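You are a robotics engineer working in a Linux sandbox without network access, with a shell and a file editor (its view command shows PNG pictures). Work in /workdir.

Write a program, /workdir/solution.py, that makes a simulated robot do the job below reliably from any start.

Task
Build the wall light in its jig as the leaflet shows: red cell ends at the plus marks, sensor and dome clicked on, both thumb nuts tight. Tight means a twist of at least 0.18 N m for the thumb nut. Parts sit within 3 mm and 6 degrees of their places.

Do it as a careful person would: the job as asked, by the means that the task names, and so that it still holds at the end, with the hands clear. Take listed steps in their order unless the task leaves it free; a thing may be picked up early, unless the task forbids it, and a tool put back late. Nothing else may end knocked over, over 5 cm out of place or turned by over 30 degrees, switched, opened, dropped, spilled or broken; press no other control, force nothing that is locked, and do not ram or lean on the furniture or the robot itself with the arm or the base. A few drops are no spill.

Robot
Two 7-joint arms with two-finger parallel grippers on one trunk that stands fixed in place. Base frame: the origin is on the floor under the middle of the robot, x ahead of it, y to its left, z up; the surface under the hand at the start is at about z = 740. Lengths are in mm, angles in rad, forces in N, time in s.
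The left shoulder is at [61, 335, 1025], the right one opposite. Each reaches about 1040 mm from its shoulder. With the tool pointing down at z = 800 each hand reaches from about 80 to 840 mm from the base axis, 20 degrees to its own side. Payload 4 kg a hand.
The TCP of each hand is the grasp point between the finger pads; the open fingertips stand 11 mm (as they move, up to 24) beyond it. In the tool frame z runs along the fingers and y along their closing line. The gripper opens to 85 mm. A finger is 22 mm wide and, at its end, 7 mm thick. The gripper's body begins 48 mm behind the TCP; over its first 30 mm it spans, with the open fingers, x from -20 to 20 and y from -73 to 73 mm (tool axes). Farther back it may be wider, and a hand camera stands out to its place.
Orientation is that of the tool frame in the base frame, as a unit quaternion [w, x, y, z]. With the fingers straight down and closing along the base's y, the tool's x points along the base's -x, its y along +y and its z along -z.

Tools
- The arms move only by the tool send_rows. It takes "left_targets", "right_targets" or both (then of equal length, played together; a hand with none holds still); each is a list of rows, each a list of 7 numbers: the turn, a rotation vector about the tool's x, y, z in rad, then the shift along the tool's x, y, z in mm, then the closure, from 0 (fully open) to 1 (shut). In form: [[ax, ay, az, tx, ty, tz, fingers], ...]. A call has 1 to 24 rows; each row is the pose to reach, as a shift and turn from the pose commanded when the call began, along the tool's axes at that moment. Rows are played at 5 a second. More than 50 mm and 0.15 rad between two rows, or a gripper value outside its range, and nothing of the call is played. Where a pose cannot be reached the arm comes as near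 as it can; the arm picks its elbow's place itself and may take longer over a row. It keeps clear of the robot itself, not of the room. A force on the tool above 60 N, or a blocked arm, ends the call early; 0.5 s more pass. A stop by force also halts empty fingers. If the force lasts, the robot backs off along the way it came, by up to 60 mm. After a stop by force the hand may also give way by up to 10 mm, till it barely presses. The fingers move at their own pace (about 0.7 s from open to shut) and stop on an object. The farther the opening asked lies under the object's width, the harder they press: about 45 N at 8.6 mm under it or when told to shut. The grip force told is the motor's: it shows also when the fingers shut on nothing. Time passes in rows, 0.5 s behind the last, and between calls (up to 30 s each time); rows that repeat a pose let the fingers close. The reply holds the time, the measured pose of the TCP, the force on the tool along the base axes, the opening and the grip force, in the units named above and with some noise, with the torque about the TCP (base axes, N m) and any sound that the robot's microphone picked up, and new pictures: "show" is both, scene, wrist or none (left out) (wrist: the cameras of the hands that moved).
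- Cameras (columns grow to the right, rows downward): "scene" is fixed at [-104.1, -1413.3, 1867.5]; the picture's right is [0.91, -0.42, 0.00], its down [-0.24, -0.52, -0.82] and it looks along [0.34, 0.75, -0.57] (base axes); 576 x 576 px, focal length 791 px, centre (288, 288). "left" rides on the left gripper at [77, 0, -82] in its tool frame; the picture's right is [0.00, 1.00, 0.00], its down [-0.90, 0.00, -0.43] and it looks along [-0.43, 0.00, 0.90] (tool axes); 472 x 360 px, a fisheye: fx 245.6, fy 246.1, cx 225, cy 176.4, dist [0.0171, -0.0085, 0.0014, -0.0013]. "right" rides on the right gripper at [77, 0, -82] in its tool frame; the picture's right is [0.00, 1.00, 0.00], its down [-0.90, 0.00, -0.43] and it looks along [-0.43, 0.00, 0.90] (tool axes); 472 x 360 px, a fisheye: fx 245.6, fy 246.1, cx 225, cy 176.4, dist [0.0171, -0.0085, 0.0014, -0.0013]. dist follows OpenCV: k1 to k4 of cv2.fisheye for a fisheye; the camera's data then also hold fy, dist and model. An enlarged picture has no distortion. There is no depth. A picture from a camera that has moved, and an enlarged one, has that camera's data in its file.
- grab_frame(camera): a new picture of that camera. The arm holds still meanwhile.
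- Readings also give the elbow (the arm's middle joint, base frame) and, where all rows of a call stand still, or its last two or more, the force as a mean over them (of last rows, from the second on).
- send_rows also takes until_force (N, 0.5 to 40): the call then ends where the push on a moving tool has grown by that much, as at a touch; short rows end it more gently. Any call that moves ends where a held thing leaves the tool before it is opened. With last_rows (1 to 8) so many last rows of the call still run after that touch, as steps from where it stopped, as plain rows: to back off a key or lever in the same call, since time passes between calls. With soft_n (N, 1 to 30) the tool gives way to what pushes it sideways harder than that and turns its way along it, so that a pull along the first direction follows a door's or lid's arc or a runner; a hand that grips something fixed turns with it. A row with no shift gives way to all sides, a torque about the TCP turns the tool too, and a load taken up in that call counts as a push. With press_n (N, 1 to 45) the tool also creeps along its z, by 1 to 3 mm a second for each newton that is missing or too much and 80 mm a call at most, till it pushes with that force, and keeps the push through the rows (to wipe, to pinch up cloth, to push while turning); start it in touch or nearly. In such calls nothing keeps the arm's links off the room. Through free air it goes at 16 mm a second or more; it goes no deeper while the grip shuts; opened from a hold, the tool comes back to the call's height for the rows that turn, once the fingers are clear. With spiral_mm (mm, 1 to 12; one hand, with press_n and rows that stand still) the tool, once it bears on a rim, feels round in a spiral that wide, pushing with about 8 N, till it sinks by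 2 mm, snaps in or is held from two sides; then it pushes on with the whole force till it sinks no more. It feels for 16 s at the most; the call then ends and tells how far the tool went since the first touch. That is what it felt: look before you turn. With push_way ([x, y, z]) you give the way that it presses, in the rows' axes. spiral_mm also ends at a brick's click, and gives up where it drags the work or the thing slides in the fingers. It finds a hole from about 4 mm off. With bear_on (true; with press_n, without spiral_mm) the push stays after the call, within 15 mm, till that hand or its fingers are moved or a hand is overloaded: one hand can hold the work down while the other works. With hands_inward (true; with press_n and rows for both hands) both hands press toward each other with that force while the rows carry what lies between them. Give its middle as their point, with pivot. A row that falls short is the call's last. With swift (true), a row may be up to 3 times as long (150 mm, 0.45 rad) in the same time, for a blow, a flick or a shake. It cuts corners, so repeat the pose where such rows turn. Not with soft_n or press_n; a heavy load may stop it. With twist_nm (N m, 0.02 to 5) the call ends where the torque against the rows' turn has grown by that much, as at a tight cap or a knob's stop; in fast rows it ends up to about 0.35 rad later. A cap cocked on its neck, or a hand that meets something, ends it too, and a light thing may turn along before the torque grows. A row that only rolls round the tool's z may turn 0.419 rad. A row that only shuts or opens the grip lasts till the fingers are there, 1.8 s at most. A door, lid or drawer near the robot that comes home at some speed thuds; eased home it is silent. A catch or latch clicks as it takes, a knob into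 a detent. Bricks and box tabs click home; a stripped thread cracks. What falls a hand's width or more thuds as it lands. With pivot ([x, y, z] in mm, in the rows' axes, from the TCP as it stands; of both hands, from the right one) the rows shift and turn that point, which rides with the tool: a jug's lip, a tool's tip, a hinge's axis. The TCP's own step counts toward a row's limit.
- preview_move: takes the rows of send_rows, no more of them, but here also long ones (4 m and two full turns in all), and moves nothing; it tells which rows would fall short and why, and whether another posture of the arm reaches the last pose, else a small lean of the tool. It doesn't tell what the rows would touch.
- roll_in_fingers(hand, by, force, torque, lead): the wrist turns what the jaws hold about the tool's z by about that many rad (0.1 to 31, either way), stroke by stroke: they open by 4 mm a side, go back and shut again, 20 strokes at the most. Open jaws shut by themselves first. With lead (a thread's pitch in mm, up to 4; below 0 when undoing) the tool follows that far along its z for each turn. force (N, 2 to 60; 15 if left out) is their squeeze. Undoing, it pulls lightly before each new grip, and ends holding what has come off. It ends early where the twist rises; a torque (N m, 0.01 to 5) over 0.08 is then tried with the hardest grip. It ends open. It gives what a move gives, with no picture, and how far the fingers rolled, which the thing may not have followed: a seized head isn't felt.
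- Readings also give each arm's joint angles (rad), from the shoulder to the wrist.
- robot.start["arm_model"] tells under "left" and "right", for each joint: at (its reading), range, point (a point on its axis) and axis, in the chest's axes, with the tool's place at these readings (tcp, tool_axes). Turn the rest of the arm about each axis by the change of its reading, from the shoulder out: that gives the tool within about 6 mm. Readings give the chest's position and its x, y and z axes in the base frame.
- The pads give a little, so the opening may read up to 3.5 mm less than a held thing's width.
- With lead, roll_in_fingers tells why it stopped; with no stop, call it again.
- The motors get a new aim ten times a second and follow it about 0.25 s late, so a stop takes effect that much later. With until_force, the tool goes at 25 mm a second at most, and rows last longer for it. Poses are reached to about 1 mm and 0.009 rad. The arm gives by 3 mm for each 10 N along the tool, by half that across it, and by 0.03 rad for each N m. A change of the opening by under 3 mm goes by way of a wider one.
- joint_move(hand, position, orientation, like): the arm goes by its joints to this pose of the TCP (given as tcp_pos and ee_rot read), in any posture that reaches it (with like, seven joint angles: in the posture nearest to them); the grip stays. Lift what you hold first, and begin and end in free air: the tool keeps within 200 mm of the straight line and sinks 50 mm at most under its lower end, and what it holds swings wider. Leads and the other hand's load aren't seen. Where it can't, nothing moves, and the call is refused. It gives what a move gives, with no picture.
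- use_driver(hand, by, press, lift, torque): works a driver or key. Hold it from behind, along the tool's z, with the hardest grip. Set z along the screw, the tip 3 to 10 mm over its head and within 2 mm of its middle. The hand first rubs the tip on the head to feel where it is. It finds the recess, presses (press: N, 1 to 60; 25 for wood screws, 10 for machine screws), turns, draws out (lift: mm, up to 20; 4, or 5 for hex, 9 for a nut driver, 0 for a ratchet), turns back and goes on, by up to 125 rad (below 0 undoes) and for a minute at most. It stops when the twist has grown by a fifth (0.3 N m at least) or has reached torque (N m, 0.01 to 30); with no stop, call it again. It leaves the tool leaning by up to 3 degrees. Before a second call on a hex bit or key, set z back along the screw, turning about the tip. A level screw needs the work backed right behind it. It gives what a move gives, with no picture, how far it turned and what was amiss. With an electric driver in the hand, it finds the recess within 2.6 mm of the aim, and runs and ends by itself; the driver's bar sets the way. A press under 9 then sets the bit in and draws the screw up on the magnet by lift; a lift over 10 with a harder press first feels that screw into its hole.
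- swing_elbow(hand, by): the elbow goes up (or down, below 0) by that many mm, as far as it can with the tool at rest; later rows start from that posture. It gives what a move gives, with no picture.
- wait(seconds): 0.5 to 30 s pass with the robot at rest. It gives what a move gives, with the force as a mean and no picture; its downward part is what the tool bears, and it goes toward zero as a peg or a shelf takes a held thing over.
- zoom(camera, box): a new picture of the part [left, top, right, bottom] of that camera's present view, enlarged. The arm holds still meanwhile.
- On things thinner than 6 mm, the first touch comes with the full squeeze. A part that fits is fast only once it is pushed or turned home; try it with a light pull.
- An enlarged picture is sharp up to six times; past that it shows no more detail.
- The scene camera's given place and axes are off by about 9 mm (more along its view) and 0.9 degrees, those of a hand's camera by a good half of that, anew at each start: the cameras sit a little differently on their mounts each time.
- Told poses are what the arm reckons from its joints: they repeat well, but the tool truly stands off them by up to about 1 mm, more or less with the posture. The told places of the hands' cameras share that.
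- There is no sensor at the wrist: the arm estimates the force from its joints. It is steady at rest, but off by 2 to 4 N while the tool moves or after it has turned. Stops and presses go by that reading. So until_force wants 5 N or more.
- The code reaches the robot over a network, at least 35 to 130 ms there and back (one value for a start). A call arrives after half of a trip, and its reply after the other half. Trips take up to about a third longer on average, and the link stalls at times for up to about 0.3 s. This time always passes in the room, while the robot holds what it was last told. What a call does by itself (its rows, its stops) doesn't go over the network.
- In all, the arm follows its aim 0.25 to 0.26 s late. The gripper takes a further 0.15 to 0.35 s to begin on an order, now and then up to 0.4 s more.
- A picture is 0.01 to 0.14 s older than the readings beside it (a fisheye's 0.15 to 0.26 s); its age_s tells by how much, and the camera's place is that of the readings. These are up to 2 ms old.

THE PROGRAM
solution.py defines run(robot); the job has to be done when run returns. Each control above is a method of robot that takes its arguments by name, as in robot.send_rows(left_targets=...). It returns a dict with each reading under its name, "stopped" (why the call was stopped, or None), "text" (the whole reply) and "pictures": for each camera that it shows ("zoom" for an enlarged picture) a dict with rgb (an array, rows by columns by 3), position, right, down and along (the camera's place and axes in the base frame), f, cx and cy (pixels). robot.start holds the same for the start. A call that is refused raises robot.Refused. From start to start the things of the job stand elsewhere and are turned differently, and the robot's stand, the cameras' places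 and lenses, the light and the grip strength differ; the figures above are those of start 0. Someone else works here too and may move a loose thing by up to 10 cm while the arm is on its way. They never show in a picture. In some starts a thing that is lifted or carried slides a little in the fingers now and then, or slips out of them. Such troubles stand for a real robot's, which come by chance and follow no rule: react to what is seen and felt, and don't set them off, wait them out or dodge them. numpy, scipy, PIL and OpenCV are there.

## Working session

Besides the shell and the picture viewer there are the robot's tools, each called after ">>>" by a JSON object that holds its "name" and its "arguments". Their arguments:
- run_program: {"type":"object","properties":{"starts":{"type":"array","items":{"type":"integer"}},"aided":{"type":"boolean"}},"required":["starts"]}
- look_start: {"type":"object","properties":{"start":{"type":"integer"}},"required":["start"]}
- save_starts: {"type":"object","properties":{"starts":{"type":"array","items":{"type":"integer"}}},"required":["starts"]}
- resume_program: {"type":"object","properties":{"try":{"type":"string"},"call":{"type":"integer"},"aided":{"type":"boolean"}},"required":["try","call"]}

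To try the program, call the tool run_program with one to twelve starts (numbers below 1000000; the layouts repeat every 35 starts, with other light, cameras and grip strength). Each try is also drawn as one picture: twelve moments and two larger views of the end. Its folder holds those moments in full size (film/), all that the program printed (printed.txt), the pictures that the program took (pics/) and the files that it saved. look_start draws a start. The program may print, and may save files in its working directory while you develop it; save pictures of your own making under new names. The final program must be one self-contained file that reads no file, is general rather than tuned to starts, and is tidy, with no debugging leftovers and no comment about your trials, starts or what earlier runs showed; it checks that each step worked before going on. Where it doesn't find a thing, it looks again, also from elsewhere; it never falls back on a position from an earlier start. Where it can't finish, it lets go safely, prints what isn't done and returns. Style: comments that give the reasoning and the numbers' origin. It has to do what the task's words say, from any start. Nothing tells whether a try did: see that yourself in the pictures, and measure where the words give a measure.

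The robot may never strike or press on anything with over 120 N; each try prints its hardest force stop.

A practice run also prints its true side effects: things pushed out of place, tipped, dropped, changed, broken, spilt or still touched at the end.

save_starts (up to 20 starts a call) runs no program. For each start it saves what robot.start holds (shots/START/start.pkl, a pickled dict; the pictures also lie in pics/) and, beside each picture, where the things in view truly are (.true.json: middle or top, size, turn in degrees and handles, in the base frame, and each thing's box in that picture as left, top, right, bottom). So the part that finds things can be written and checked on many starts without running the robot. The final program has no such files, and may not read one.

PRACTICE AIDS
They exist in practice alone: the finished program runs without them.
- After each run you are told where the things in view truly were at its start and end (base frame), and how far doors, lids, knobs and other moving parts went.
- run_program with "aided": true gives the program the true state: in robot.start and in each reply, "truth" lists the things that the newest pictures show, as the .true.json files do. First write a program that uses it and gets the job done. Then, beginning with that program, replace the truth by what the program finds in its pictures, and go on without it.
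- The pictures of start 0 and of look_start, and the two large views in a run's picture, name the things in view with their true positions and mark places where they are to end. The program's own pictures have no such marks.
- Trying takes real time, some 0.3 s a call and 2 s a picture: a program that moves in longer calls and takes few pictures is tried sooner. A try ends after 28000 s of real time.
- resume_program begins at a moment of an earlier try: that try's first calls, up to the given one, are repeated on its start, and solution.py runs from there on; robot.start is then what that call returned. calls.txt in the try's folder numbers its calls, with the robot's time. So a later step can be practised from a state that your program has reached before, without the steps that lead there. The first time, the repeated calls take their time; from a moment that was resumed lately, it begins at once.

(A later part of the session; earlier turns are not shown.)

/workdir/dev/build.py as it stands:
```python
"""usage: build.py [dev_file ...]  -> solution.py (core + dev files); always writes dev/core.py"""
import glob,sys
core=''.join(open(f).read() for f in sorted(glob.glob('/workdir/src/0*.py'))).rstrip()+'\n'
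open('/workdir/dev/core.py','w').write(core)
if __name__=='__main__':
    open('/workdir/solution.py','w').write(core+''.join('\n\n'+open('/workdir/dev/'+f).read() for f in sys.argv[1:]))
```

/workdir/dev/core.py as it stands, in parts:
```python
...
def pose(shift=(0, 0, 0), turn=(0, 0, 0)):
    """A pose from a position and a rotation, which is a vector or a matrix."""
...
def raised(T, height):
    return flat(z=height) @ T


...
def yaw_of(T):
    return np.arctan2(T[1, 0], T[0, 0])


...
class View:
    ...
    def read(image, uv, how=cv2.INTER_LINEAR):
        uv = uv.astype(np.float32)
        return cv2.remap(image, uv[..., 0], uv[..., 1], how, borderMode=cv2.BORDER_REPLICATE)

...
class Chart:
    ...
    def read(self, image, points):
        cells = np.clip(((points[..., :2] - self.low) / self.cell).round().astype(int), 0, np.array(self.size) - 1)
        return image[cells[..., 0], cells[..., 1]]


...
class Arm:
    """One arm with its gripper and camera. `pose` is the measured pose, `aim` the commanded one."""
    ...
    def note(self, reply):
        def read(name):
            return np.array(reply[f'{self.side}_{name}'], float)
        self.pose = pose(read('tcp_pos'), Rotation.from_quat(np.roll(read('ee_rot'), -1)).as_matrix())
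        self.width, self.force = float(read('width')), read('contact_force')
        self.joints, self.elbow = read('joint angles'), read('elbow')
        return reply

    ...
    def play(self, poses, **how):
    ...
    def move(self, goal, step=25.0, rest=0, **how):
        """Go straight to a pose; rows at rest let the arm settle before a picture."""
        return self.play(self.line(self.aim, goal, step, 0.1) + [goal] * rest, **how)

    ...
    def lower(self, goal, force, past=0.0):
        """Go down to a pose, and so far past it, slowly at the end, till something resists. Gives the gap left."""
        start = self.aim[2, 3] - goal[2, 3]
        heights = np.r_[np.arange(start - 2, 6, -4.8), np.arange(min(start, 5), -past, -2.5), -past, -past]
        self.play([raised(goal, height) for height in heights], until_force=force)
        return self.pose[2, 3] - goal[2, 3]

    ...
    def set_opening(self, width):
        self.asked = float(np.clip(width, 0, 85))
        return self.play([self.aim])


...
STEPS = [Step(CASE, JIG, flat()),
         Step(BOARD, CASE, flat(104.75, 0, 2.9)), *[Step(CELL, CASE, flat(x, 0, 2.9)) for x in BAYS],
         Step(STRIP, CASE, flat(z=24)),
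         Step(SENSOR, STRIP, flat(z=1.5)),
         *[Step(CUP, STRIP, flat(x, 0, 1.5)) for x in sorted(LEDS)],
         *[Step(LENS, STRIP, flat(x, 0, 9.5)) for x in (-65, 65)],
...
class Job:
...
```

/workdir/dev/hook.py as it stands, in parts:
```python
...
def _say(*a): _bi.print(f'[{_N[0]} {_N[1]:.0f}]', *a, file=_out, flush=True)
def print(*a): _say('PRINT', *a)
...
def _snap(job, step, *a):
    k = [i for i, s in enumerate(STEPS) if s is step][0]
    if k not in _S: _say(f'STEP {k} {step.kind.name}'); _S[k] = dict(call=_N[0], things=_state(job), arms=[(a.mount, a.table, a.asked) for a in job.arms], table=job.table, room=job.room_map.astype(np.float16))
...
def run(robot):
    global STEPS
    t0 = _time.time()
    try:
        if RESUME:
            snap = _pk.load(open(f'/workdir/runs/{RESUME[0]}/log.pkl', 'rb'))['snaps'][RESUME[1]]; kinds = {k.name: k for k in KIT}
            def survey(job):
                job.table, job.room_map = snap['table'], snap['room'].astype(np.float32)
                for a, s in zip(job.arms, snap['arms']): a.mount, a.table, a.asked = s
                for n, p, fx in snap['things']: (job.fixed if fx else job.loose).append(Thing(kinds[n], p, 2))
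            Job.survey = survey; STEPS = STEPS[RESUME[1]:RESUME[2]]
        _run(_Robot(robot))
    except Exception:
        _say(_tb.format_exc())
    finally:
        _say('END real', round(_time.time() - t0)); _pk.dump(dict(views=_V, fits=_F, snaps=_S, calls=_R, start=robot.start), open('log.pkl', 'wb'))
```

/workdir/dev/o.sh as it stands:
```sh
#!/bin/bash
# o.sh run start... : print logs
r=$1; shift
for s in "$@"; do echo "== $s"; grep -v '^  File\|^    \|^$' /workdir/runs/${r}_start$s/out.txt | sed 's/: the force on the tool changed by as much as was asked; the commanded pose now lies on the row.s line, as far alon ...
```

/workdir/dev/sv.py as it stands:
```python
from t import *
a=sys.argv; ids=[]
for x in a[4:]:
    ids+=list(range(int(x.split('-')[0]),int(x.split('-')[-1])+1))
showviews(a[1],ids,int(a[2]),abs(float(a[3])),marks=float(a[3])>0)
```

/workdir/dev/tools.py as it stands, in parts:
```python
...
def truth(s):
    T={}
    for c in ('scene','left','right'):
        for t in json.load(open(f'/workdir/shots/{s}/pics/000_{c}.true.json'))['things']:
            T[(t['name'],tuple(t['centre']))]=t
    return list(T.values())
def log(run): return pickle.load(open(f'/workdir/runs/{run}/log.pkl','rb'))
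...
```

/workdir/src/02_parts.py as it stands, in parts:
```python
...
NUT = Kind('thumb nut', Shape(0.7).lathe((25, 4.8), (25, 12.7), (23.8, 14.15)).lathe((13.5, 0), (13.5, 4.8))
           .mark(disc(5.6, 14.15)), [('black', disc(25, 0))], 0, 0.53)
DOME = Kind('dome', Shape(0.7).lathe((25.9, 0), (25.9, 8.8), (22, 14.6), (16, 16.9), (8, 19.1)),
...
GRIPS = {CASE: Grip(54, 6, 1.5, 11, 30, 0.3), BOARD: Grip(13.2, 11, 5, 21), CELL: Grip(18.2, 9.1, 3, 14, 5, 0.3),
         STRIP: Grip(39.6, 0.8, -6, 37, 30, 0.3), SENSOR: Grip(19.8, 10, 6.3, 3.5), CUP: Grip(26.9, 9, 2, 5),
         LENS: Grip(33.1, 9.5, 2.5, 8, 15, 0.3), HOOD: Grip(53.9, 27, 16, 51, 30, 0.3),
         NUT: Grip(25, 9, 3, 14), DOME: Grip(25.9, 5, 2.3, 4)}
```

View /workdir/tmp/m.png

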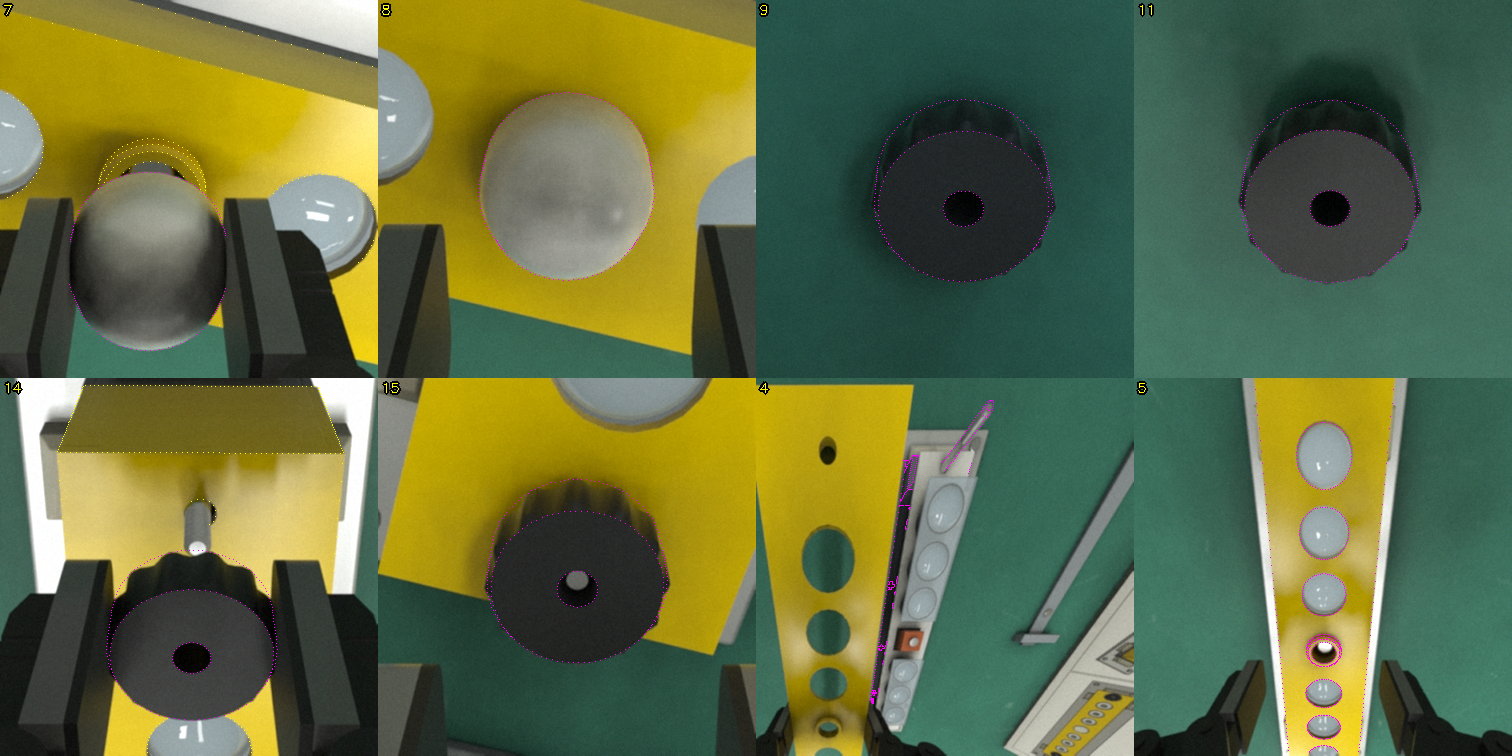

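```bash
cd /workdir/dev; python - <<'E'
from t import *
for run in ('011_start14','011_start11','011_start6'):
    L=log(run); r=L['calls'][0][2]; print(r['left_grip_force'],r['right_grip_force'],r['left_width'])
E
cat > exp.py <<'E'
def _run(robot):
    arm = Arm(robot, 'right'); arm.asked = 16
    def st(tag, r): _say(tag, 'z', arm.pose[:3,3].round(2), 'yaw', round(yaw_of(arm.pose),3), 'F', arm.force, 'T', r['right_torque'], 'w', arm.width, r['right_grip_force'], 'q7', arm.joints[6], arm.elbow)
    def tr():
        r = robot.grab_frame(camera='right'); _say([t for t in r['truth'] if 'nut' in t['name']] if isinstance(r['truth'], list) else r['truth'])
    tr()
    r = arm.set_opening(0); st('shut', r)
    r = arm.note(robot.roll_in_fingers(hand='right', by=6.3)); st('plain', r); tr()
    r = arm.note(robot.roll_in_fingers(hand='right', by=6.3, lead=0.9)); st('lead', r); tr()
    arm.aim = arm.pose
    def roll(by, step=0.41, drop=0, **how):
        n = int(abs(by) / step) + 1
        rows = [[0, 0, by * k / n, 0, 0, drop * k / n, 1 - arm.asked / 85] for k in range(1, n + 1)]
        r = arm.note(robot.send_rows(right_targets=rows, **how)); arm.aim = arm.pose; return r
    for k in range(8):
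        r = arm.set_opening(21); st('shut', r)
        r = roll(5, drop=0.7, twist_nm=0.3); st('forth', r)
        stop = r['stopped']
        if stop: st('still', arm.play([arm.aim]*3))
        r = arm.set_opening(34); st('open', r)
        r = roll(-5); st('back', r); tr()
        if stop: break
    for t in (0.27, 0.4, 0.6, 0.9):
        r = arm.note(robot.roll_in_fingers(hand='right', by=2, torque=t, lead=0.9)); st(f'torque {t}', r); tr()
E
python build.py hook.py exp.py
```

```text
19.3 19.3 0.0
19.3 19.0 0.0
14.5 21.4 0.0
```

>>> {"name": "resume_program", "arguments": {"try": "014_start11", "call": 242, "aided": true}}

```text
start 11: the program ran to its end; ended at 454 s after 21 calls; force stops 0; side effects: none; picture: runs/015_start11/film.png
truly, at the start (base frame, mm): back case middle [634.0, 151.0, 771.0], turned -84.0 degrees; light hood middle [629.0, -203.0, 761.0], turned -95.0 degrees; lamp strip middle [715.0, 90.0, 755.0], turned -90.0 degrees; lithium cell middle [508.0, 312.0, 753.0], turned 0.0 degrees; lithium cell middle [311.0, 213.0, 749.0], turned 154.0 degrees; lithium cell middle [388.0, 90.0, 749.0], turned 175.0 degrees; driver board middle [455.0, 422.0, 749.0], turned 152.0 degrees; reflector cup middle [357.0, -108.0, 748.0], turned -60.0 degrees; reflector cup middle [495.0, -343.0, 748.0], turned -16.0 degrees; reflector cup middle [416.0, -51.0, 748.0], turned 91.0 degrees; reflector cup middle [556.0, -485.0, 748.0], turned 69.0 degrees; reflector cup middle [604.0, -410.0, 748.0], turned 16.0 degrees; reflector cup middle [453.0, -223.0, 748.0], turned -68.0 degrees; triple lens middle [721.0, -156.0, 745.0], turned -103.0 degrees; triple lens middle [758.0, -351.0, 745.0], turned 4.0 degrees; sensor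 block middle [322.0, 332.0, 749.0], turned -171.0 degrees
truly, at the end (base frame, mm): back case middle [534.0, -9.0, 777.0], turned -90.0 degrees; light hood middle [533.0, -9.0, 779.0], turned -90.0 degrees; triple lens middle [533.0, 57.0, 786.0], turned -90.0 degrees; triple lens middle [533.0, -73.0, 786.0], turned 90.0 degrees; sensor dome middle [533.0, -9.0, 805.0], turned 158.0 degrees; thumb nut middle [702.0, 406.0, 747.0], turned 89.0 degrees; thumb nut middle [443.0, 109.0, 747.0], turned 148.0 degrees; wall light leaflet middle [876.0, -2.0, 873.0], turned -89.0 degrees
```

```bash
cd /workdir/dev; ./o.sh 015 11 | cut -c1-420
```

```text
== 11
[2 0] [{'name': 'thumb nut', 'centre': [702.0, 406.0, 747.0], 'size': [26.0, 26.0, 15.0], 'yaw': 89.0, 'tilt': 0, 'foot_top_z': [740.0, 755.0]}, {'name': 'thumb nut', 'centre': [443.0, 109.0, 747.0], 'size': [26.0, 26.0, 15.0], 'yaw': 148.0, 'tilt': 180, 'foot_top_z': [740.0, 755.0]}]
[3 424] shut z [506.9 235.7 830. ] yaw 1.574 F [ 1.2 -0.4  0.8] T [-0.08, 0.0, -0.19] w 0.0 17.9 q7 0.639 [ 325.1  -20.  1131. ]
[4 426]    > roll_in_fingers {'hand': 'right', 'by': 6.3} fingers rolled: 0.0 / strokes: 0 / stopped: the jaws are shut, and hold nothing
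[4 426] plain z [506.9 235.7 829.9] yaw 1.574 F [ 1.  -0.4  0.3] T [-0.13, -0.04, -0.29] w 0.0 17.4 q7 0.639 [ 325.1  -20.  1131. ]
[5 426] [{'name': 'thumb nut', 'centre': [702.0, 406.0, 747.0], 'size': [26.0, 26.0, 15.0], 'yaw': 89.0, 'tilt': 0, 'foot_top_z': [740.0, 755.0]}, {'name': 'thumb nut', 'centre': [443.0, 109.0, 747.0], 'size': [26.0, 26.0, 15.0], 'yaw': 148.0, 'tilt': 180, 'foot_top_z': [740.0, 755.0]}]
[6 429]    > roll_in_fingers {'hand': 'right', 'by': 6.3, 'lead': 0.9} fingers rolled: 0.0 / strokes: 0 / stopped: the jaws are shut, and hold nothing
[6 429] lead z [506.8 235.7 829.9] yaw 1.574 F [ 1.2 -0.3 -0.2] T [-0.05, 0.0, -0.23] w 0.0 18.5 q7 0.639 [ 325.1  -20.  1131. ]
[7 429] [{'name': 'thumb nut', 'centre': [702.0, 406.0, 747.0], 'size': [26.0, 26.0, 15.0], 'yaw': 89.0, 'tilt': 0, 'foot_top_z': [740.0, 755.0]}, {'name': 'thumb nut', 'centre': [443.0, 109.0, 747.0], 'size': [26.0, 26.0, 15.0], 'yaw': 148.0, 'tilt': 180, 'foot_top_z': [740.0, 755.0]}]
[8 430] shut z [506.8 235.7 829.9] yaw 1.574 F [ 1.3 -0.1  0.1] T [-0.1, 0.05, -0.27] w 20.8 0.0 q7 0.639 [ 325.1  -20.  1131. ]
[9 434]    > send_rows {'twist_nm': 0.3} stopped in row 7 (right hand): the torque grew by the amount asked; the commanded pose is now the measured one
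[9 434] forth z [507.2 236.  829.2] yaw -0.658 F [0.1 1.9 1. ] T [-0.16, 0.1, 0.22] w 20.8 0.1 q7 -1.497 [ 302.    -2.1 1127.8]
[10 435] still z [507.1 236.  829. ] yaw -0.658 F [-0.5  1.1  0.5] T [-0.06, 0.08, 0.17] w 20.8 0.2 q7 -1.497 [ 302.    -2.1 1127.8]
[11 436] open z [507.1 236.  829. ] yaw -0.658 F [-0.3  0.9  0.7] T [0.0, 0.15, 0.17] w 34.1 0.0 q7 -1.497 [ 302.    -2.1 1127.8]
[12 445]    > send_rows {} right hand out of reach, approached as far as the arm can: row 13 (row 13: joint 7 at its end (1 is at the shoulder); short by 2.0 mm and 0.192 rad)
[12 445] back z [506.3 234.4 828.3] yaw -2.136 F [-4.5 -3.5  0.9] T [0.51, -1.03, 0.36] w 34.1 0.1 q7 3.058 [ 361.8  -41.9 1081.1]
[13 445] [{'name': 'thumb nut', 'centre': [702.0, 406.0, 747.0], 'size': [26.0, 26.0, 15.0], 'yaw': 89.0, 'tilt': 0, 'foot_top_z': [740.0, 755.0]}, {'name': 'thumb nut', 'centre': [443.0, 109.0, 747.0], 'size': [26.0, 26.0, 15.0], 'yaw': 148.0, 'tilt': 180, 'foot_top_z': [740.0, 755.0]}]
[14 447]    > roll_in_fingers {'hand': 'right', 'by': 2, 'torque': 0.27, 'lead': 0.9} fingers rolled: 0.0 / strokes: 0 / stopped: the jaws are shut, and hold nothing
[14 447] torque 0.27 z [506.3 234.4 828.2] yaw -2.136 F [-5.2 -3.   1.6] T [0.44, -1.1, 0.35] w 0.0 19.8 q7 3.058 [ 361.8  -41.9 1081.1]
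[15 447] [{'name': 'thumb nut', 'centre': [702.0, 406.0, 747.0], 'size': [26.0, 26.0, 15.0], 'yaw': 89.0, 'tilt': 0, 'foot_top_z': [740.0, 755.0]}, {'name': 'thumb nut', 'centre': [443.0, 109.0, 747.0], 'size': [26.0, 26.0, 15.0], 'yaw': 148.0, 'tilt': 180, 'foot_top_z': [740.0, 755.0]}]
[16 450]    > roll_in_fingers {'hand': 'right', 'by': 2, 'torque': 0.4, 'lead': 0.9} fingers rolled: 0.0 / strokes: 0 / stopped: the jaws are shut, and hold nothing
[16 450] torque 0.4 z [506.3 234.4 828.2] yaw -2.136 F [-4.6 -2.2  1.6] T [0.38, -1.02, 0.35] w 0.0 19.4 q7 3.058 [ 361.8  -41.9 1081.1]
[17 450] [{'name': 'thumb nut', 'centre': [702.0, 406.0, 747.0], 'size': [26.0, 26.0, 15.0], 'yaw': 89.0, 'tilt': 0, 'foot_top_z': [740.0, 755.0]}, {'name': 'thumb nut', 'centre': [443.0, 109.0, 747.0], 'size': [26.0, 26.0, 15.0], 'yaw': 148.0, 'tilt': 180, 'foot_top_z': [740.0, 755.0]}]
[18 452]    > roll_in_fingers {'hand': 'right', 'by': 2, 'torque': 0.6, 'lead': 0.9} fingers rolled: 0.0 / strokes: 0 / stopped: the jaws are shut, and hold nothing
[18 452] torque 0.6 z [506.3 234.4 828.2] yaw -2.136 F [-5.  -1.9  1.5] T [0.37, -1.11, 0.37] w 0.0 19.4 q7 3.058 [ 361.8  -41.9 1081.1]
[19 452] [{'name': 'thumb nut', 'centre': [702.0, 406.0, 747.0], 'size': [26.0, 26.0, 15.0], 'yaw': 89.0, 'tilt': 0, 'foot_top_z': [740.0, 755.0]}, {'name': 'thumb nut', 'centre': [443.0, 109.0, 747.0], 'size': [26.0, 26.0, 15.0], 'yaw': 148.0, 'tilt': 180, 'foot_top_z': [740.0, 755.0]}]
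[20 454]    > roll_in_fingers {'hand': 'right', 'by': 2, 'torque': 0.9, 'lead': 0.9} fingers rolled: 0.0 / strokes: 0 / stopped: the jaws are shut, and hold nothing
[20 454] torque 0.9 z [506.3 234.4 828.2] yaw -2.136 F [-4.9 -1.9  1.1] T [0.38, -1.1, 0.28] w 0.0 19.5 q7 3.058 [ 361.8  -41.9 1081.1]
[21 454] [{'name': 'thumb nut', 'centre': [702.0, 406.0, 747.0], 'size': [26.0, 26.0, 15.0], 'yaw': 89.0, 'tilt': 0, 'foot_top_z': [740.0, 755.0]}, {'name': 'thumb nut', 'centre': [443.0, 109.0, 747.0], 'size': [26.0, 26.0, 15.0], 'yaw': 148.0, 'tilt': 180, 'foot_top_z': [740.0, 755.0]}]
[21 454] END real 51
```

```bash
cd /workdir/dev; python - <<'E'
from t import *
for run,c in (('014_start11',46),('011_start11',203)):
    L=log(run)
    for k in (c-1,c,c+1):
        n,a,r=L['calls'][k-1]; print(k,n,r['time'],r['right_tcp_pos'],r['right_width'],r['right_grip_force'],r['stopped'], len(a['right_targets']))
        if k==c: print(np.array(a['right_targets']).round(2))
E
sed -n '226,244p' ../runs/015_start11/calls.txt | tr '\n' ';'; echo; sed -n '226,244p' ../runs/014_start11/calls.txt| tr '\n' ';'; tail -3 ../runs/010_start11/out.txt; grep -c . ../runs/010_start11/calls.txt; grep -l "left the tool" ../runs/*/out.txt
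```

```text
45 send_rows 401.5 [660.6, -384.4, 768.4] 24.8 20.4 None 1
46 send_rows 404.3 [574.3, -54.3, 855.4] 15.6 0.0 stopped in row 12 (right hand): the held thing left the tool; the commanded pose is now the measured one 17
[[  -0.      0.      0.     -0.02   -0.    -28.63    0.81]
 [  -0.      0.      0.     -0.03   -0.01  -57.25    0.81]
 [  -0.      0.      0.     -0.05   -0.01  -85.88    0.81]
 [   0.     -0.     -0.     -0.05   -0.01  -85.88    0.81]
 [  -0.     -0.     -0.     50.15  -28.24  -85.91    0.81]
 [  -0.     -0.     -0.    100.35  -56.47  -85.94    0.81]
 [  -0.     -0.     -0.    150.54  -84.7   -85.96    0.81]
 [  -0.     -0.     -0.01  200.74 -112.93  -85.99    0.81]
 [  -0.     -0.     -0.01  250.94 -141.16  -86.02    0.81]
 [  -0.     -0.     -0.01  301.14 -169.39  -86.05    0.81]
 [  -0.     -0.     -0.01  351.34 -197.62  -86.07    0.81]
 [  -0.     -0.     -0.01  401.54 -225.85  -86.1     0.81]
 [  -0.     -0.     -0.01  451.74 -254.08  -86.13    0.81]
 [  -0.     -0.     -0.01  451.74 -254.08  -86.13    0.81]
 [  -0.     -0.     -0.01  451.74 -254.08  -82.89    0.81]
 [  -0.     -0.     -0.01  451.74 -254.08  -82.89    0.81]
 [  -0.     -0.     -0.01  451.74 -254.08  -82.89    0.81]]
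47 send_rows 405.4 [578.1, -61.8, 855.0] 30.4 0.0 None 1
202 send_rows 369.4 [787.3, -299.1, 766.6] 26.0 22.9 None 1
203 send_rows 372.7 [528.9, -12.5, 838.0] 20.0 0.2 stopped in row 13 (right hand): the held thing left the tool; the commanded pose is now the measured one 13
[[   0.     -0.     -0.      2.3     0.    -22.98    0.8 ]
 [   0.     -0.     -0.      4.59    0.01  -45.96    0.8 ]
 [   0.     -0.     -0.      6.89    0.01  -68.93    0.8 ]
 [   0.      0.     -0.      6.89    0.01  -68.93    0.8 ]
 [   0.      0.      0.    -17.92  -49.25  -71.79    0.8 ]
 [   0.      0.      0.    -42.73  -98.5   -74.64    0.8 ]
 [   0.      0.      0.    -67.54 -147.76  -77.5     0.8 ]
 [   0.      0.      0.    -92.35 -197.01  -80.35    0.8 ]
 [   0.      0.      0.   -117.16 -246.27  -83.21    0.8 ]
 [   0.      0.      0.   -141.97 -295.52  -86.06    0.8 ]
 [   0.      0.      0.   -166.78 -344.78  -88.92    0.8 ]
 [   0.      0.      0.   -166.78 -344.78  -88.92    0.8 ]
 [   0.      0.      0.   -166.78 -344.78  -88.92    0.8 ]]
204 send_rows 374.1 [529.1, -12.2, 838.3] 31.2 0.0 None 1
226 396.7 s send_rows;227 396.7 s zoom;228 400.1 s send_rows;229 401.3 s send_rows;230 405.3 s send_rows;231 406.4 s send_rows;232 408.0 s send_rows;233 409.7 s send_rows;234 409.7 s grab_frame;235 412.2 s send_rows;236 412.3 s zoom;237 415.4 s send_rows;238 416.8 s send_rows;239 419.7 s send_rows;240 419.7 s zoom;241 420.8 s send_rows;242 422.9 s send_rows;243 422.9 s grab_frame;244 423.0 s grab_frame;
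226 396.9 s send_rows;227 396.9 s zoom;228 400.4 s send_rows;229 401.5 s send_rows;230 404.3 s send_rows;231 405.4 s send_rows;232 407.0 s send_rows;233 408.2 s send_rows;234 408.2 s grab_frame;235 410.7 s send_rows;236 410.8 s zoom;237 414.2 s send_rows;238 415.6 s send_rows;239 418.9 s send_rows;240 418.9 s zoom;241 419.8 s send_rows;242 421.7 s send_rows;243 444.1 s roll_in_fingers;244 476.6 s roll_in_fingers;<run_path>.Failed: the driver board is not where it was

[22 40] END real 97
22
../runs/011_start11/out.txt
../runs/014_start11/out.txt
```

View /workdir/runs/014_start11/film.png

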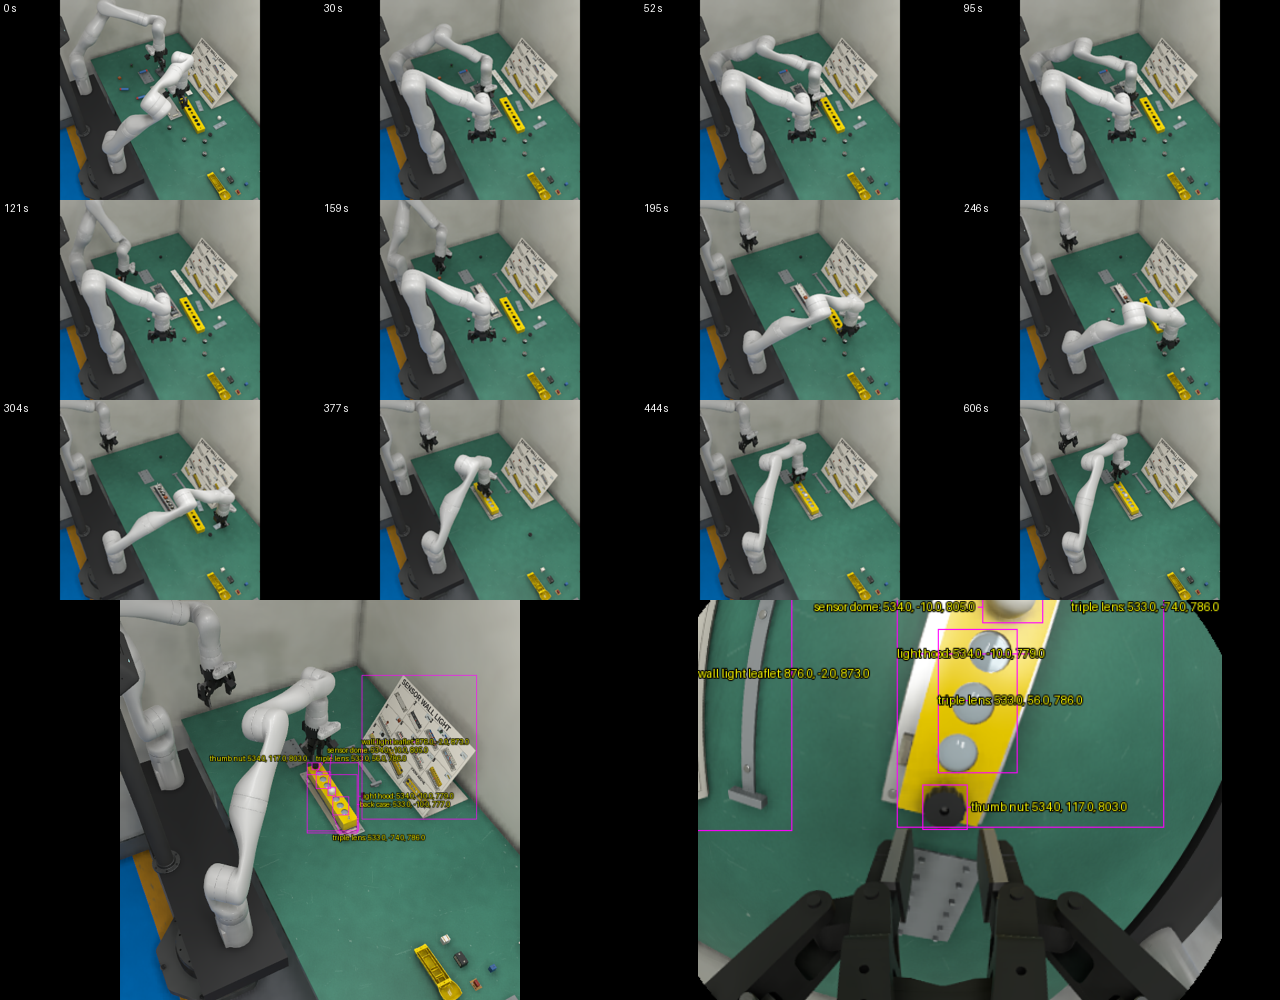

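```bash
cd /workdir/dev; python - <<'E'
s=open('hook.py').read()
s=s.replace("k = [i for i, s in enumerate(STEPS) if s is step][0]","k = [i for i, s in enumerate(_ALL) if s is step][0]").replace("_S = {}\n","_S = {}; _ALL = list(STEPS)\n").replace("['snaps'][RESUME[1]]","['snaps'][RESUME[-1] if len(RESUME) > 3 else RESUME[1]]")
open('hook.py','w').write(s)
E
sed -i "s/\[('black', disc(25, 0))\], 0, 0.53)/[('black', disc(25, 0))], 0, 0.4)/" ../src/02_parts.py
cat > exp.py <<'E'
RESUME = ('014_start11', 17, 18, 2)
def _insert(self, arm, kind, hand):
    robot = self.robot; S = arm.side
    arm.move(raised(hand, GRIPS[kind].entry + 5))
    gap = arm.lower(hand, 7, past=2)
    def st(tag, r): _say(tag, 'z', (arm.pose[:3,3]-hand[:3,3]).round(2), 'yaw', round(yaw_of(arm.pose),3), 'F', arm.force, 'T', r[S+'_torque'], 'w', arm.width, r[S+'_grip_force'], 'q7', arm.joints[6], arm.elbow, r.get(S+" joints allow a turn about the tool's z of"))
    def tr():
        r = robot.grab_frame(camera=S); _say([t for t in r['truth'] if 'nut' in t['name'] and t['centre'][2] > 780])
    tr()
    r = arm.set_opening(0); st('shut', r)
    r = arm.note(robot.roll_in_fingers(hand=S, by=6.3)); st('plain', r); tr()
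    r = arm.note(robot.roll_in_fingers(hand=S, by=6.3, lead=0.9)); st('lead', r); tr()
    r = arm.note(robot.roll_in_fingers(hand=S, by=6.3, lead=0.9, force=8)); st('lead', r); tr()
    r = arm.note(robot.roll_in_fingers(hand=S, by=31, lead=0.9)); st('lead', r); tr()
    for t in (0.2, 0.27, 0.27, 0.4, 0.6, 0.9):
        r = arm.note(robot.roll_in_fingers(hand=S, by=2, torque=t, lead=0.9)); st(f'torque {t}', r); tr()
    arm.aim = arm.pose
Job.insert = _insert
E
python build.py hook.py exp.py
```

```text
(no output)
```

>>> {"name": "resume_program", "arguments": {"try": "014_start11", "call": 217, "aided": true}}

```text
start 11: the program ran to its end; ended at 440 s after 36 calls; force stops 0; side effects: none; picture: runs/016_start11/film.png
truly, at the start (base frame, mm): back case middle [634.0, 151.0, 771.0], turned -84.0 degrees; light hood middle [629.0, -203.0, 761.0], turned -95.0 degrees; lamp strip middle [715.0, 90.0, 755.0], turned -90.0 degrees; lithium cell middle [508.0, 312.0, 753.0], turned 0.0 degrees; lithium cell middle [311.0, 213.0, 749.0], turned 154.0 degrees; lithium cell middle [388.0, 90.0, 749.0], turned 175.0 degrees; driver board middle [455.0, 422.0, 749.0], turned 152.0 degrees; reflector cup middle [357.0, -108.0, 748.0], turned -60.0 degrees; reflector cup middle [495.0, -343.0, 748.0], turned -16.0 degrees; reflector cup middle [416.0, -51.0, 748.0], turned 91.0 degrees; reflector cup middle [556.0, -485.0, 748.0], turned 69.0 degrees; reflector cup middle [604.0, -410.0, 748.0], turned 16.0 degrees; reflector cup middle [453.0, -223.0, 748.0], turned -68.0 degrees; triple lens middle [721.0, -156.0, 745.0], turned -103.0 degrees; triple lens middle [758.0, -351.0, 745.0], turned 4.0 degrees; sensor block middle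 [322.0, 332.0, 749.0], turned -171.0 degrees
truly, at the end (base frame, mm): back case middle [534.0, -9.0, 777.0], turned -90.0 degrees; light hood middle [534.0, -9.0, 779.0], turned -90.0 degrees; lamp strip middle [534.0, -9.0, 774.0], turned -90.0 degrees; triple lens middle [533.0, 57.0, 786.0], turned -90.0 degrees; triple lens middle [533.0, -73.0, 786.0], turned 90.0 degrees; sensor dome middle [534.0, -9.0, 805.0], turned 157.0 degrees; thumb nut middle [660.0, -385.0, 747.0], turned 58.0 degrees; wall light leaflet middle [876.0, -2.0, 873.0], turned -89.0 degrees; lower shell middle [513.0, -691.0, 751.0], turned -90.0 degrees; plug block middle [593.0, -620.0, 750.0], turned -90.0 degrees
```

```bash
cd /workdir/dev; ./o.sh 016 11 | cut -c1-300
```

```text
== 11
[2 0] STEP 17 thumb nut
[2 0] PICK thumb nut [703. 408. 746.] left cost=0.5 open=43 lean=[-0. -0.  0.] yaw=-75
[5 384]   fit#0 v2 thumb nut m=0.99 d=[ 1.12 -2.38  1.23] [0 0 0] z=740.5
[6 388]   lowered err=[0.3 0.7 0. ] [ 1 -1  2] F=[-0.4  0.1  1.2]
[7 390]   gripped w=24.8 dheld=[ 0.59 -0.01  0.08] [-2 -1 -2] F=[-1.2  0.5  0.4]
[9 393]   fit#1 v3 thumb nut m=1.20 d=[-0.09  0.03  1.12] [-9  8  0] z=825.8
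[9 393]   fit#2 v3 hood m=1.76 d=[ 1.03 -1.19  0.36] [ 0  0 -4] z=757.7
[11 395]    > send_rows {'until_force': 7} stopped in row 4 (left hand) TOUCH
[11 395]   lowered err=[ 0.1  0.2 13.3] [0 0 3] F=[-1.4 -0.3  0.9]
[12 395] [{'name': 'thumb nut', 'centre': [534.0, 119.0, 815.0], 'size': [26.0, 26.0, 15.0], 'yaw': 90.0, 'tilt': 1, 'foot_top_z': [807.0, 823.0]}]
[13 396] shut z [ 0.23  0.05 13.3 ] yaw -1.3 F [-1.4  0.7  0.5] T [0.02, -0.23, -0.16] w 24.8 23.3 q7 0.328 [ 378.8  350.1 1298.1] [2.967, -4.712]
[14 418]    > roll_in_fingers {'hand': 'left', 'by': 6.3} fingers rolled: 2.618 / strokes: 2 / stopped: the grip shut on nothing
[14 418] plain z [ 0.23  0.55 10.9 ] yaw -0.778 F [ 1.1  1.2 -0.5] T [-0.15, 0.25, -0.03] w 0.0 19.7 q7 -0.017 [ 355.1  306.  1324. ] None
[15 418] []
[16 420]    > roll_in_fingers {'hand': 'left', 'by': 6.3, 'lead': 0.9} fingers rolled: 0.0 / strokes: 0 / stopped: the jaws are shut, and hold nothing
[16 420] lead z [ 0.23  0.55 10.9 ] yaw -0.778 F [ 1.   1.3 -0.2] T [-0.18, 0.25, -0.02] w 0.0 18.9 q7 -0.017 [ 355.1  306.  1324. ] None
[17 420] []
[18 422]    > roll_in_fingers {'hand': 'left', 'by': 6.3, 'lead': 0.9, 'force': 8} fingers rolled: 0.0 / strokes: 0 / stopped: the jaws are shut, and hold nothing
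[18 422] lead z [ 0.23  0.55 10.9 ] yaw -0.778 F [ 1.2  1.6 -0.3] T [-0.19, 0.25, -0.04] w 0.0 19.6 q7 -0.017 [ 355.1  306.  1324. ] None
[19 422] []
[20 424]    > roll_in_fingers {'hand': 'left', 'by': 31, 'lead': 0.9} fingers rolled: 0.0 / strokes: 0 / stopped: the jaws are shut, and hold nothing
[20 424] lead z [ 0.23  0.55 10.9 ] yaw -0.778 F [ 1.3  1.5 -0.3] T [-0.18, 0.3, -0.02] w 0.0 19.5 q7 -0.017 [ 355.1  306.  1324. ] None
[21 424] []
[22 426]    > roll_in_fingers {'hand': 'left', 'by': 2, 'torque': 0.2, 'lead': 0.9} fingers rolled: 0.0 / strokes: 0 / stopped: the jaws are shut, and hold nothing
[22 426] torque 0.2 z [ 0.23  0.55 10.9 ] yaw -0.778 F [ 1.3  1.3 -0.2] T [-0.14, 0.29, -0.02] w 0.0 19.1 q7 -0.017 [ 355.1  306.  1324. ] None
[23 426] []
[24 428]    > roll_in_fingers {'hand': 'left', 'by': 2, 'torque': 0.27, 'lead': 0.9} fingers rolled: 0.0 / strokes: 0 / stopped: the jaws are shut, and hold nothing
[24 428] torque 0.27 z [ 0.23  0.55 10.9 ] yaw -0.778 F [ 1.2  1.2 -0.3] T [-0.15, 0.29, -0.01] w 0.0 19.3 q7 -0.017 [ 355.1  306.  1324. ] None
[25 428] []
[26 430]    > roll_in_fingers {'hand': 'left', 'by': 2, 'torque': 0.27, 'lead': 0.9} fingers rolled: 0.0 / strokes: 0 / stopped: the jaws are shut, and hold nothing
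[26 430] torque 0.27 z [ 0.23  0.55 10.9 ] yaw -0.778 F [ 1.2  0.9 -0.1] T [-0.12, 0.29, -0.05] w 0.0 19.6 q7 -0.017 [ 355.1  306.  1324. ] None
[27 430] []
[28 433]    > roll_in_fingers {'hand': 'left', 'by': 2, 'torque': 0.4, 'lead': 0.9} fingers rolled: 0.0 / strokes: 0 / stopped: the jaws are shut, and hold nothing
[28 433] torque 0.4 z [ 0.23  0.55 10.9 ] yaw -0.778 F [ 1.4  1.  -0.3] T [-0.13, 0.29, -0.03] w 0.0 18.9 q7 -0.017 [ 355.1  306.  1324. ] None
[29 433] []
[30 435]    > roll_in_fingers {'hand': 'left', 'by': 2, 'torque': 0.6, 'lead': 0.9} fingers rolled: 0.0 / strokes: 0 / stopped: the jaws are shut, and hold nothing
[30 435] torque 0.6 z [ 0.23  0.55 10.9 ] yaw -0.778 F [ 1.3  0.9 -0.1] T [-0.11, 0.31, -0.01] w 0.0 19.3 q7 -0.017 [ 355.1  306.  1324. ] None
[31 435] []
[32 437]    > roll_in_fingers {'hand': 'left', 'by': 2, 'torque': 0.9, 'lead': 0.9} fingers rolled: 0.0 / strokes: 0 / stopped: the jaws are shut, and hold nothing
[32 437] torque 0.9 z [ 0.23  0.55 10.9 ] yaw -0.778 F [1.5 1.  0.2] T [-0.15, 0.33, -0.02] w 0.0 19.8 q7 -0.017 [ 355.1  306.  1324. ] None
[33 437] []
[36 440]   fit#3 v4 thumb nut m=0.17 d=[ 1.86 -0.23 -0.97] [1 1 0] z=793.3
[36 440] END real 196
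```

```bash
cd /workdir/dev; python - <<'E'
from t import *
import collections
D=collections.defaultdict(collections.Counter)
for s in range(35):
    for t in truth(s): D[t['name']][(tuple(t['size']),tuple(t.get('foot_top_z',())),t['centre'][2])]+=1
for k,v in D.items(): print(k,v.most_common(2))
L=log('016_start11')
for n,a,r in L['calls']:
    if n=='grab_frame':
        for t in r['truth']: print(t)
        break
E
python sv.py 011_start14 4 -0.8 10 11 12 13 14 15 16 17 18 19 53 61
```

```text
back case [(((280.0, 54.0, 62.0), (740.0, 801.0), 771.0), 35)]
light hood [(((280.0, 54.0, 41.0), (740.0, 781.0), 761.0), 35)]
lamp strip [(((269.0, 40.0, 6.0), (752.0, 758.0), 755.0), 35)]
lithium cell [(((65.0, 18.0, 18.0), (740.0, 758.0), 749.0), 62), (((65.0, 18.0, 18.0), (743.0, 763.0), 753.0), 22)]
driver board [(((26.0, 36.0, 18.0), (740.0, 758.0), 749.0), 35)]
reflector cup [(((27.0, 27.0, 16.0), (740.0, 756.0), 748.0), 210)]
triple lens [(((92.0, 33.0, 11.0), (740.0, 751.0), 745.0), 70)]
sensor block [(((20.0, 20.0, 18.0), (740.0, 758.0), 749.0), 35)]
{'name': 'back case', 'centre': [534.0, -9.0, 777.0], 'size': [280.0, 54.0, 62.0], 'yaw': -90.0, 'tilt': 0, 'foot_top_z': [746.0, 807.0]}
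{'name': 'light hood', 'centre': [534.0, -9.0, 779.0], 'size': [280.0, 54.0, 41.0], 'yaw': -90.0, 'tilt': 0, 'foot_top_z': [758.0, 799.0]}
{'name': 'lamp strip', 'centre': [534.0, -9.0, 774.0], 'size': [269.0, 40.0, 6.0], 'yaw': -90.0, 'tilt': 0, 'foot_top_z': [771.0, 777.0]}
{'name': 'reflector cup', 'centre': [534.0, -42.0, 781.0], 'size': [27.0, 27.0, 16.0], 'yaw': -17.0, 'tilt': 0, 'foot_top_z': [773.0, 789.0]}
{'name': 'reflector cup', 'centre': [534.0, 26.0, 781.0], 'size': [27.0, 27.0, 16.0], 'yaw': 68.0, 'tilt': 0, 'foot_top_z': [773.0, 789.0]}
{'name': 'reflector cup', 'centre': [534.0, -104.0, 781.0], 'size': [27.0, 27.0, 16.0], 'yaw': 16.0, 'tilt': 0, 'foot_top_z': [773.0, 789.0]}
{'name': 'triple lens', 'centre': [533.0, 57.0, 786.0], 'size': [92.0, 33.0, 11.0], 'yaw': -90.0, 'tilt': 0, 'foot_top_z': [781.0, 792.0]}
{'name': 'triple lens', 'centre': [533.0, -73.0, 786.0], 'size': [92.0, 33.0, 11.0], 'yaw': 90.0, 'tilt': 0, 'foot_top_z': [781.0, 792.0]}
{'name': 'sensor block', 'centre': [534.0, -9.0, 782.0], 'size': [20.0, 20.0, 18.0], 'yaw': 180.0, 'tilt': 0, 'foot_top_z': [773.0, 792.0]}
{'name': 'sensor dome', 'centre': [534.0, -9.0, 805.0], 'size': [26.0, 25.0, 19.0], 'yaw': 157.0, 'tilt': 0, 'foot_top_z': [795.0, 814.0]}
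{'name': 'thumb nut', 'centre': [702.0, 406.0, 747.0], 'size': [26.0, 26.0, 15.0], 'yaw': 89.0, 'tilt': 0, 'foot_top_z': [740.0, 755.0]}
{'name': 'thumb nut', 'centre': [660.0, -385.0, 747.0], 'size': [26.0, 26.0, 15.0], 'yaw': 58.0, 'tilt': 0, 'foot_top_z': [740.0, 755.0]}
{'name': 'wall light leaflet', 'centre': [876.0, -2.0, 873.0], 'size': [420.0, 193.0, 265.0], 'yaw': -89.0, 'tilt': 0, 'foot_top_z': [740.0, 1005.0]}
```

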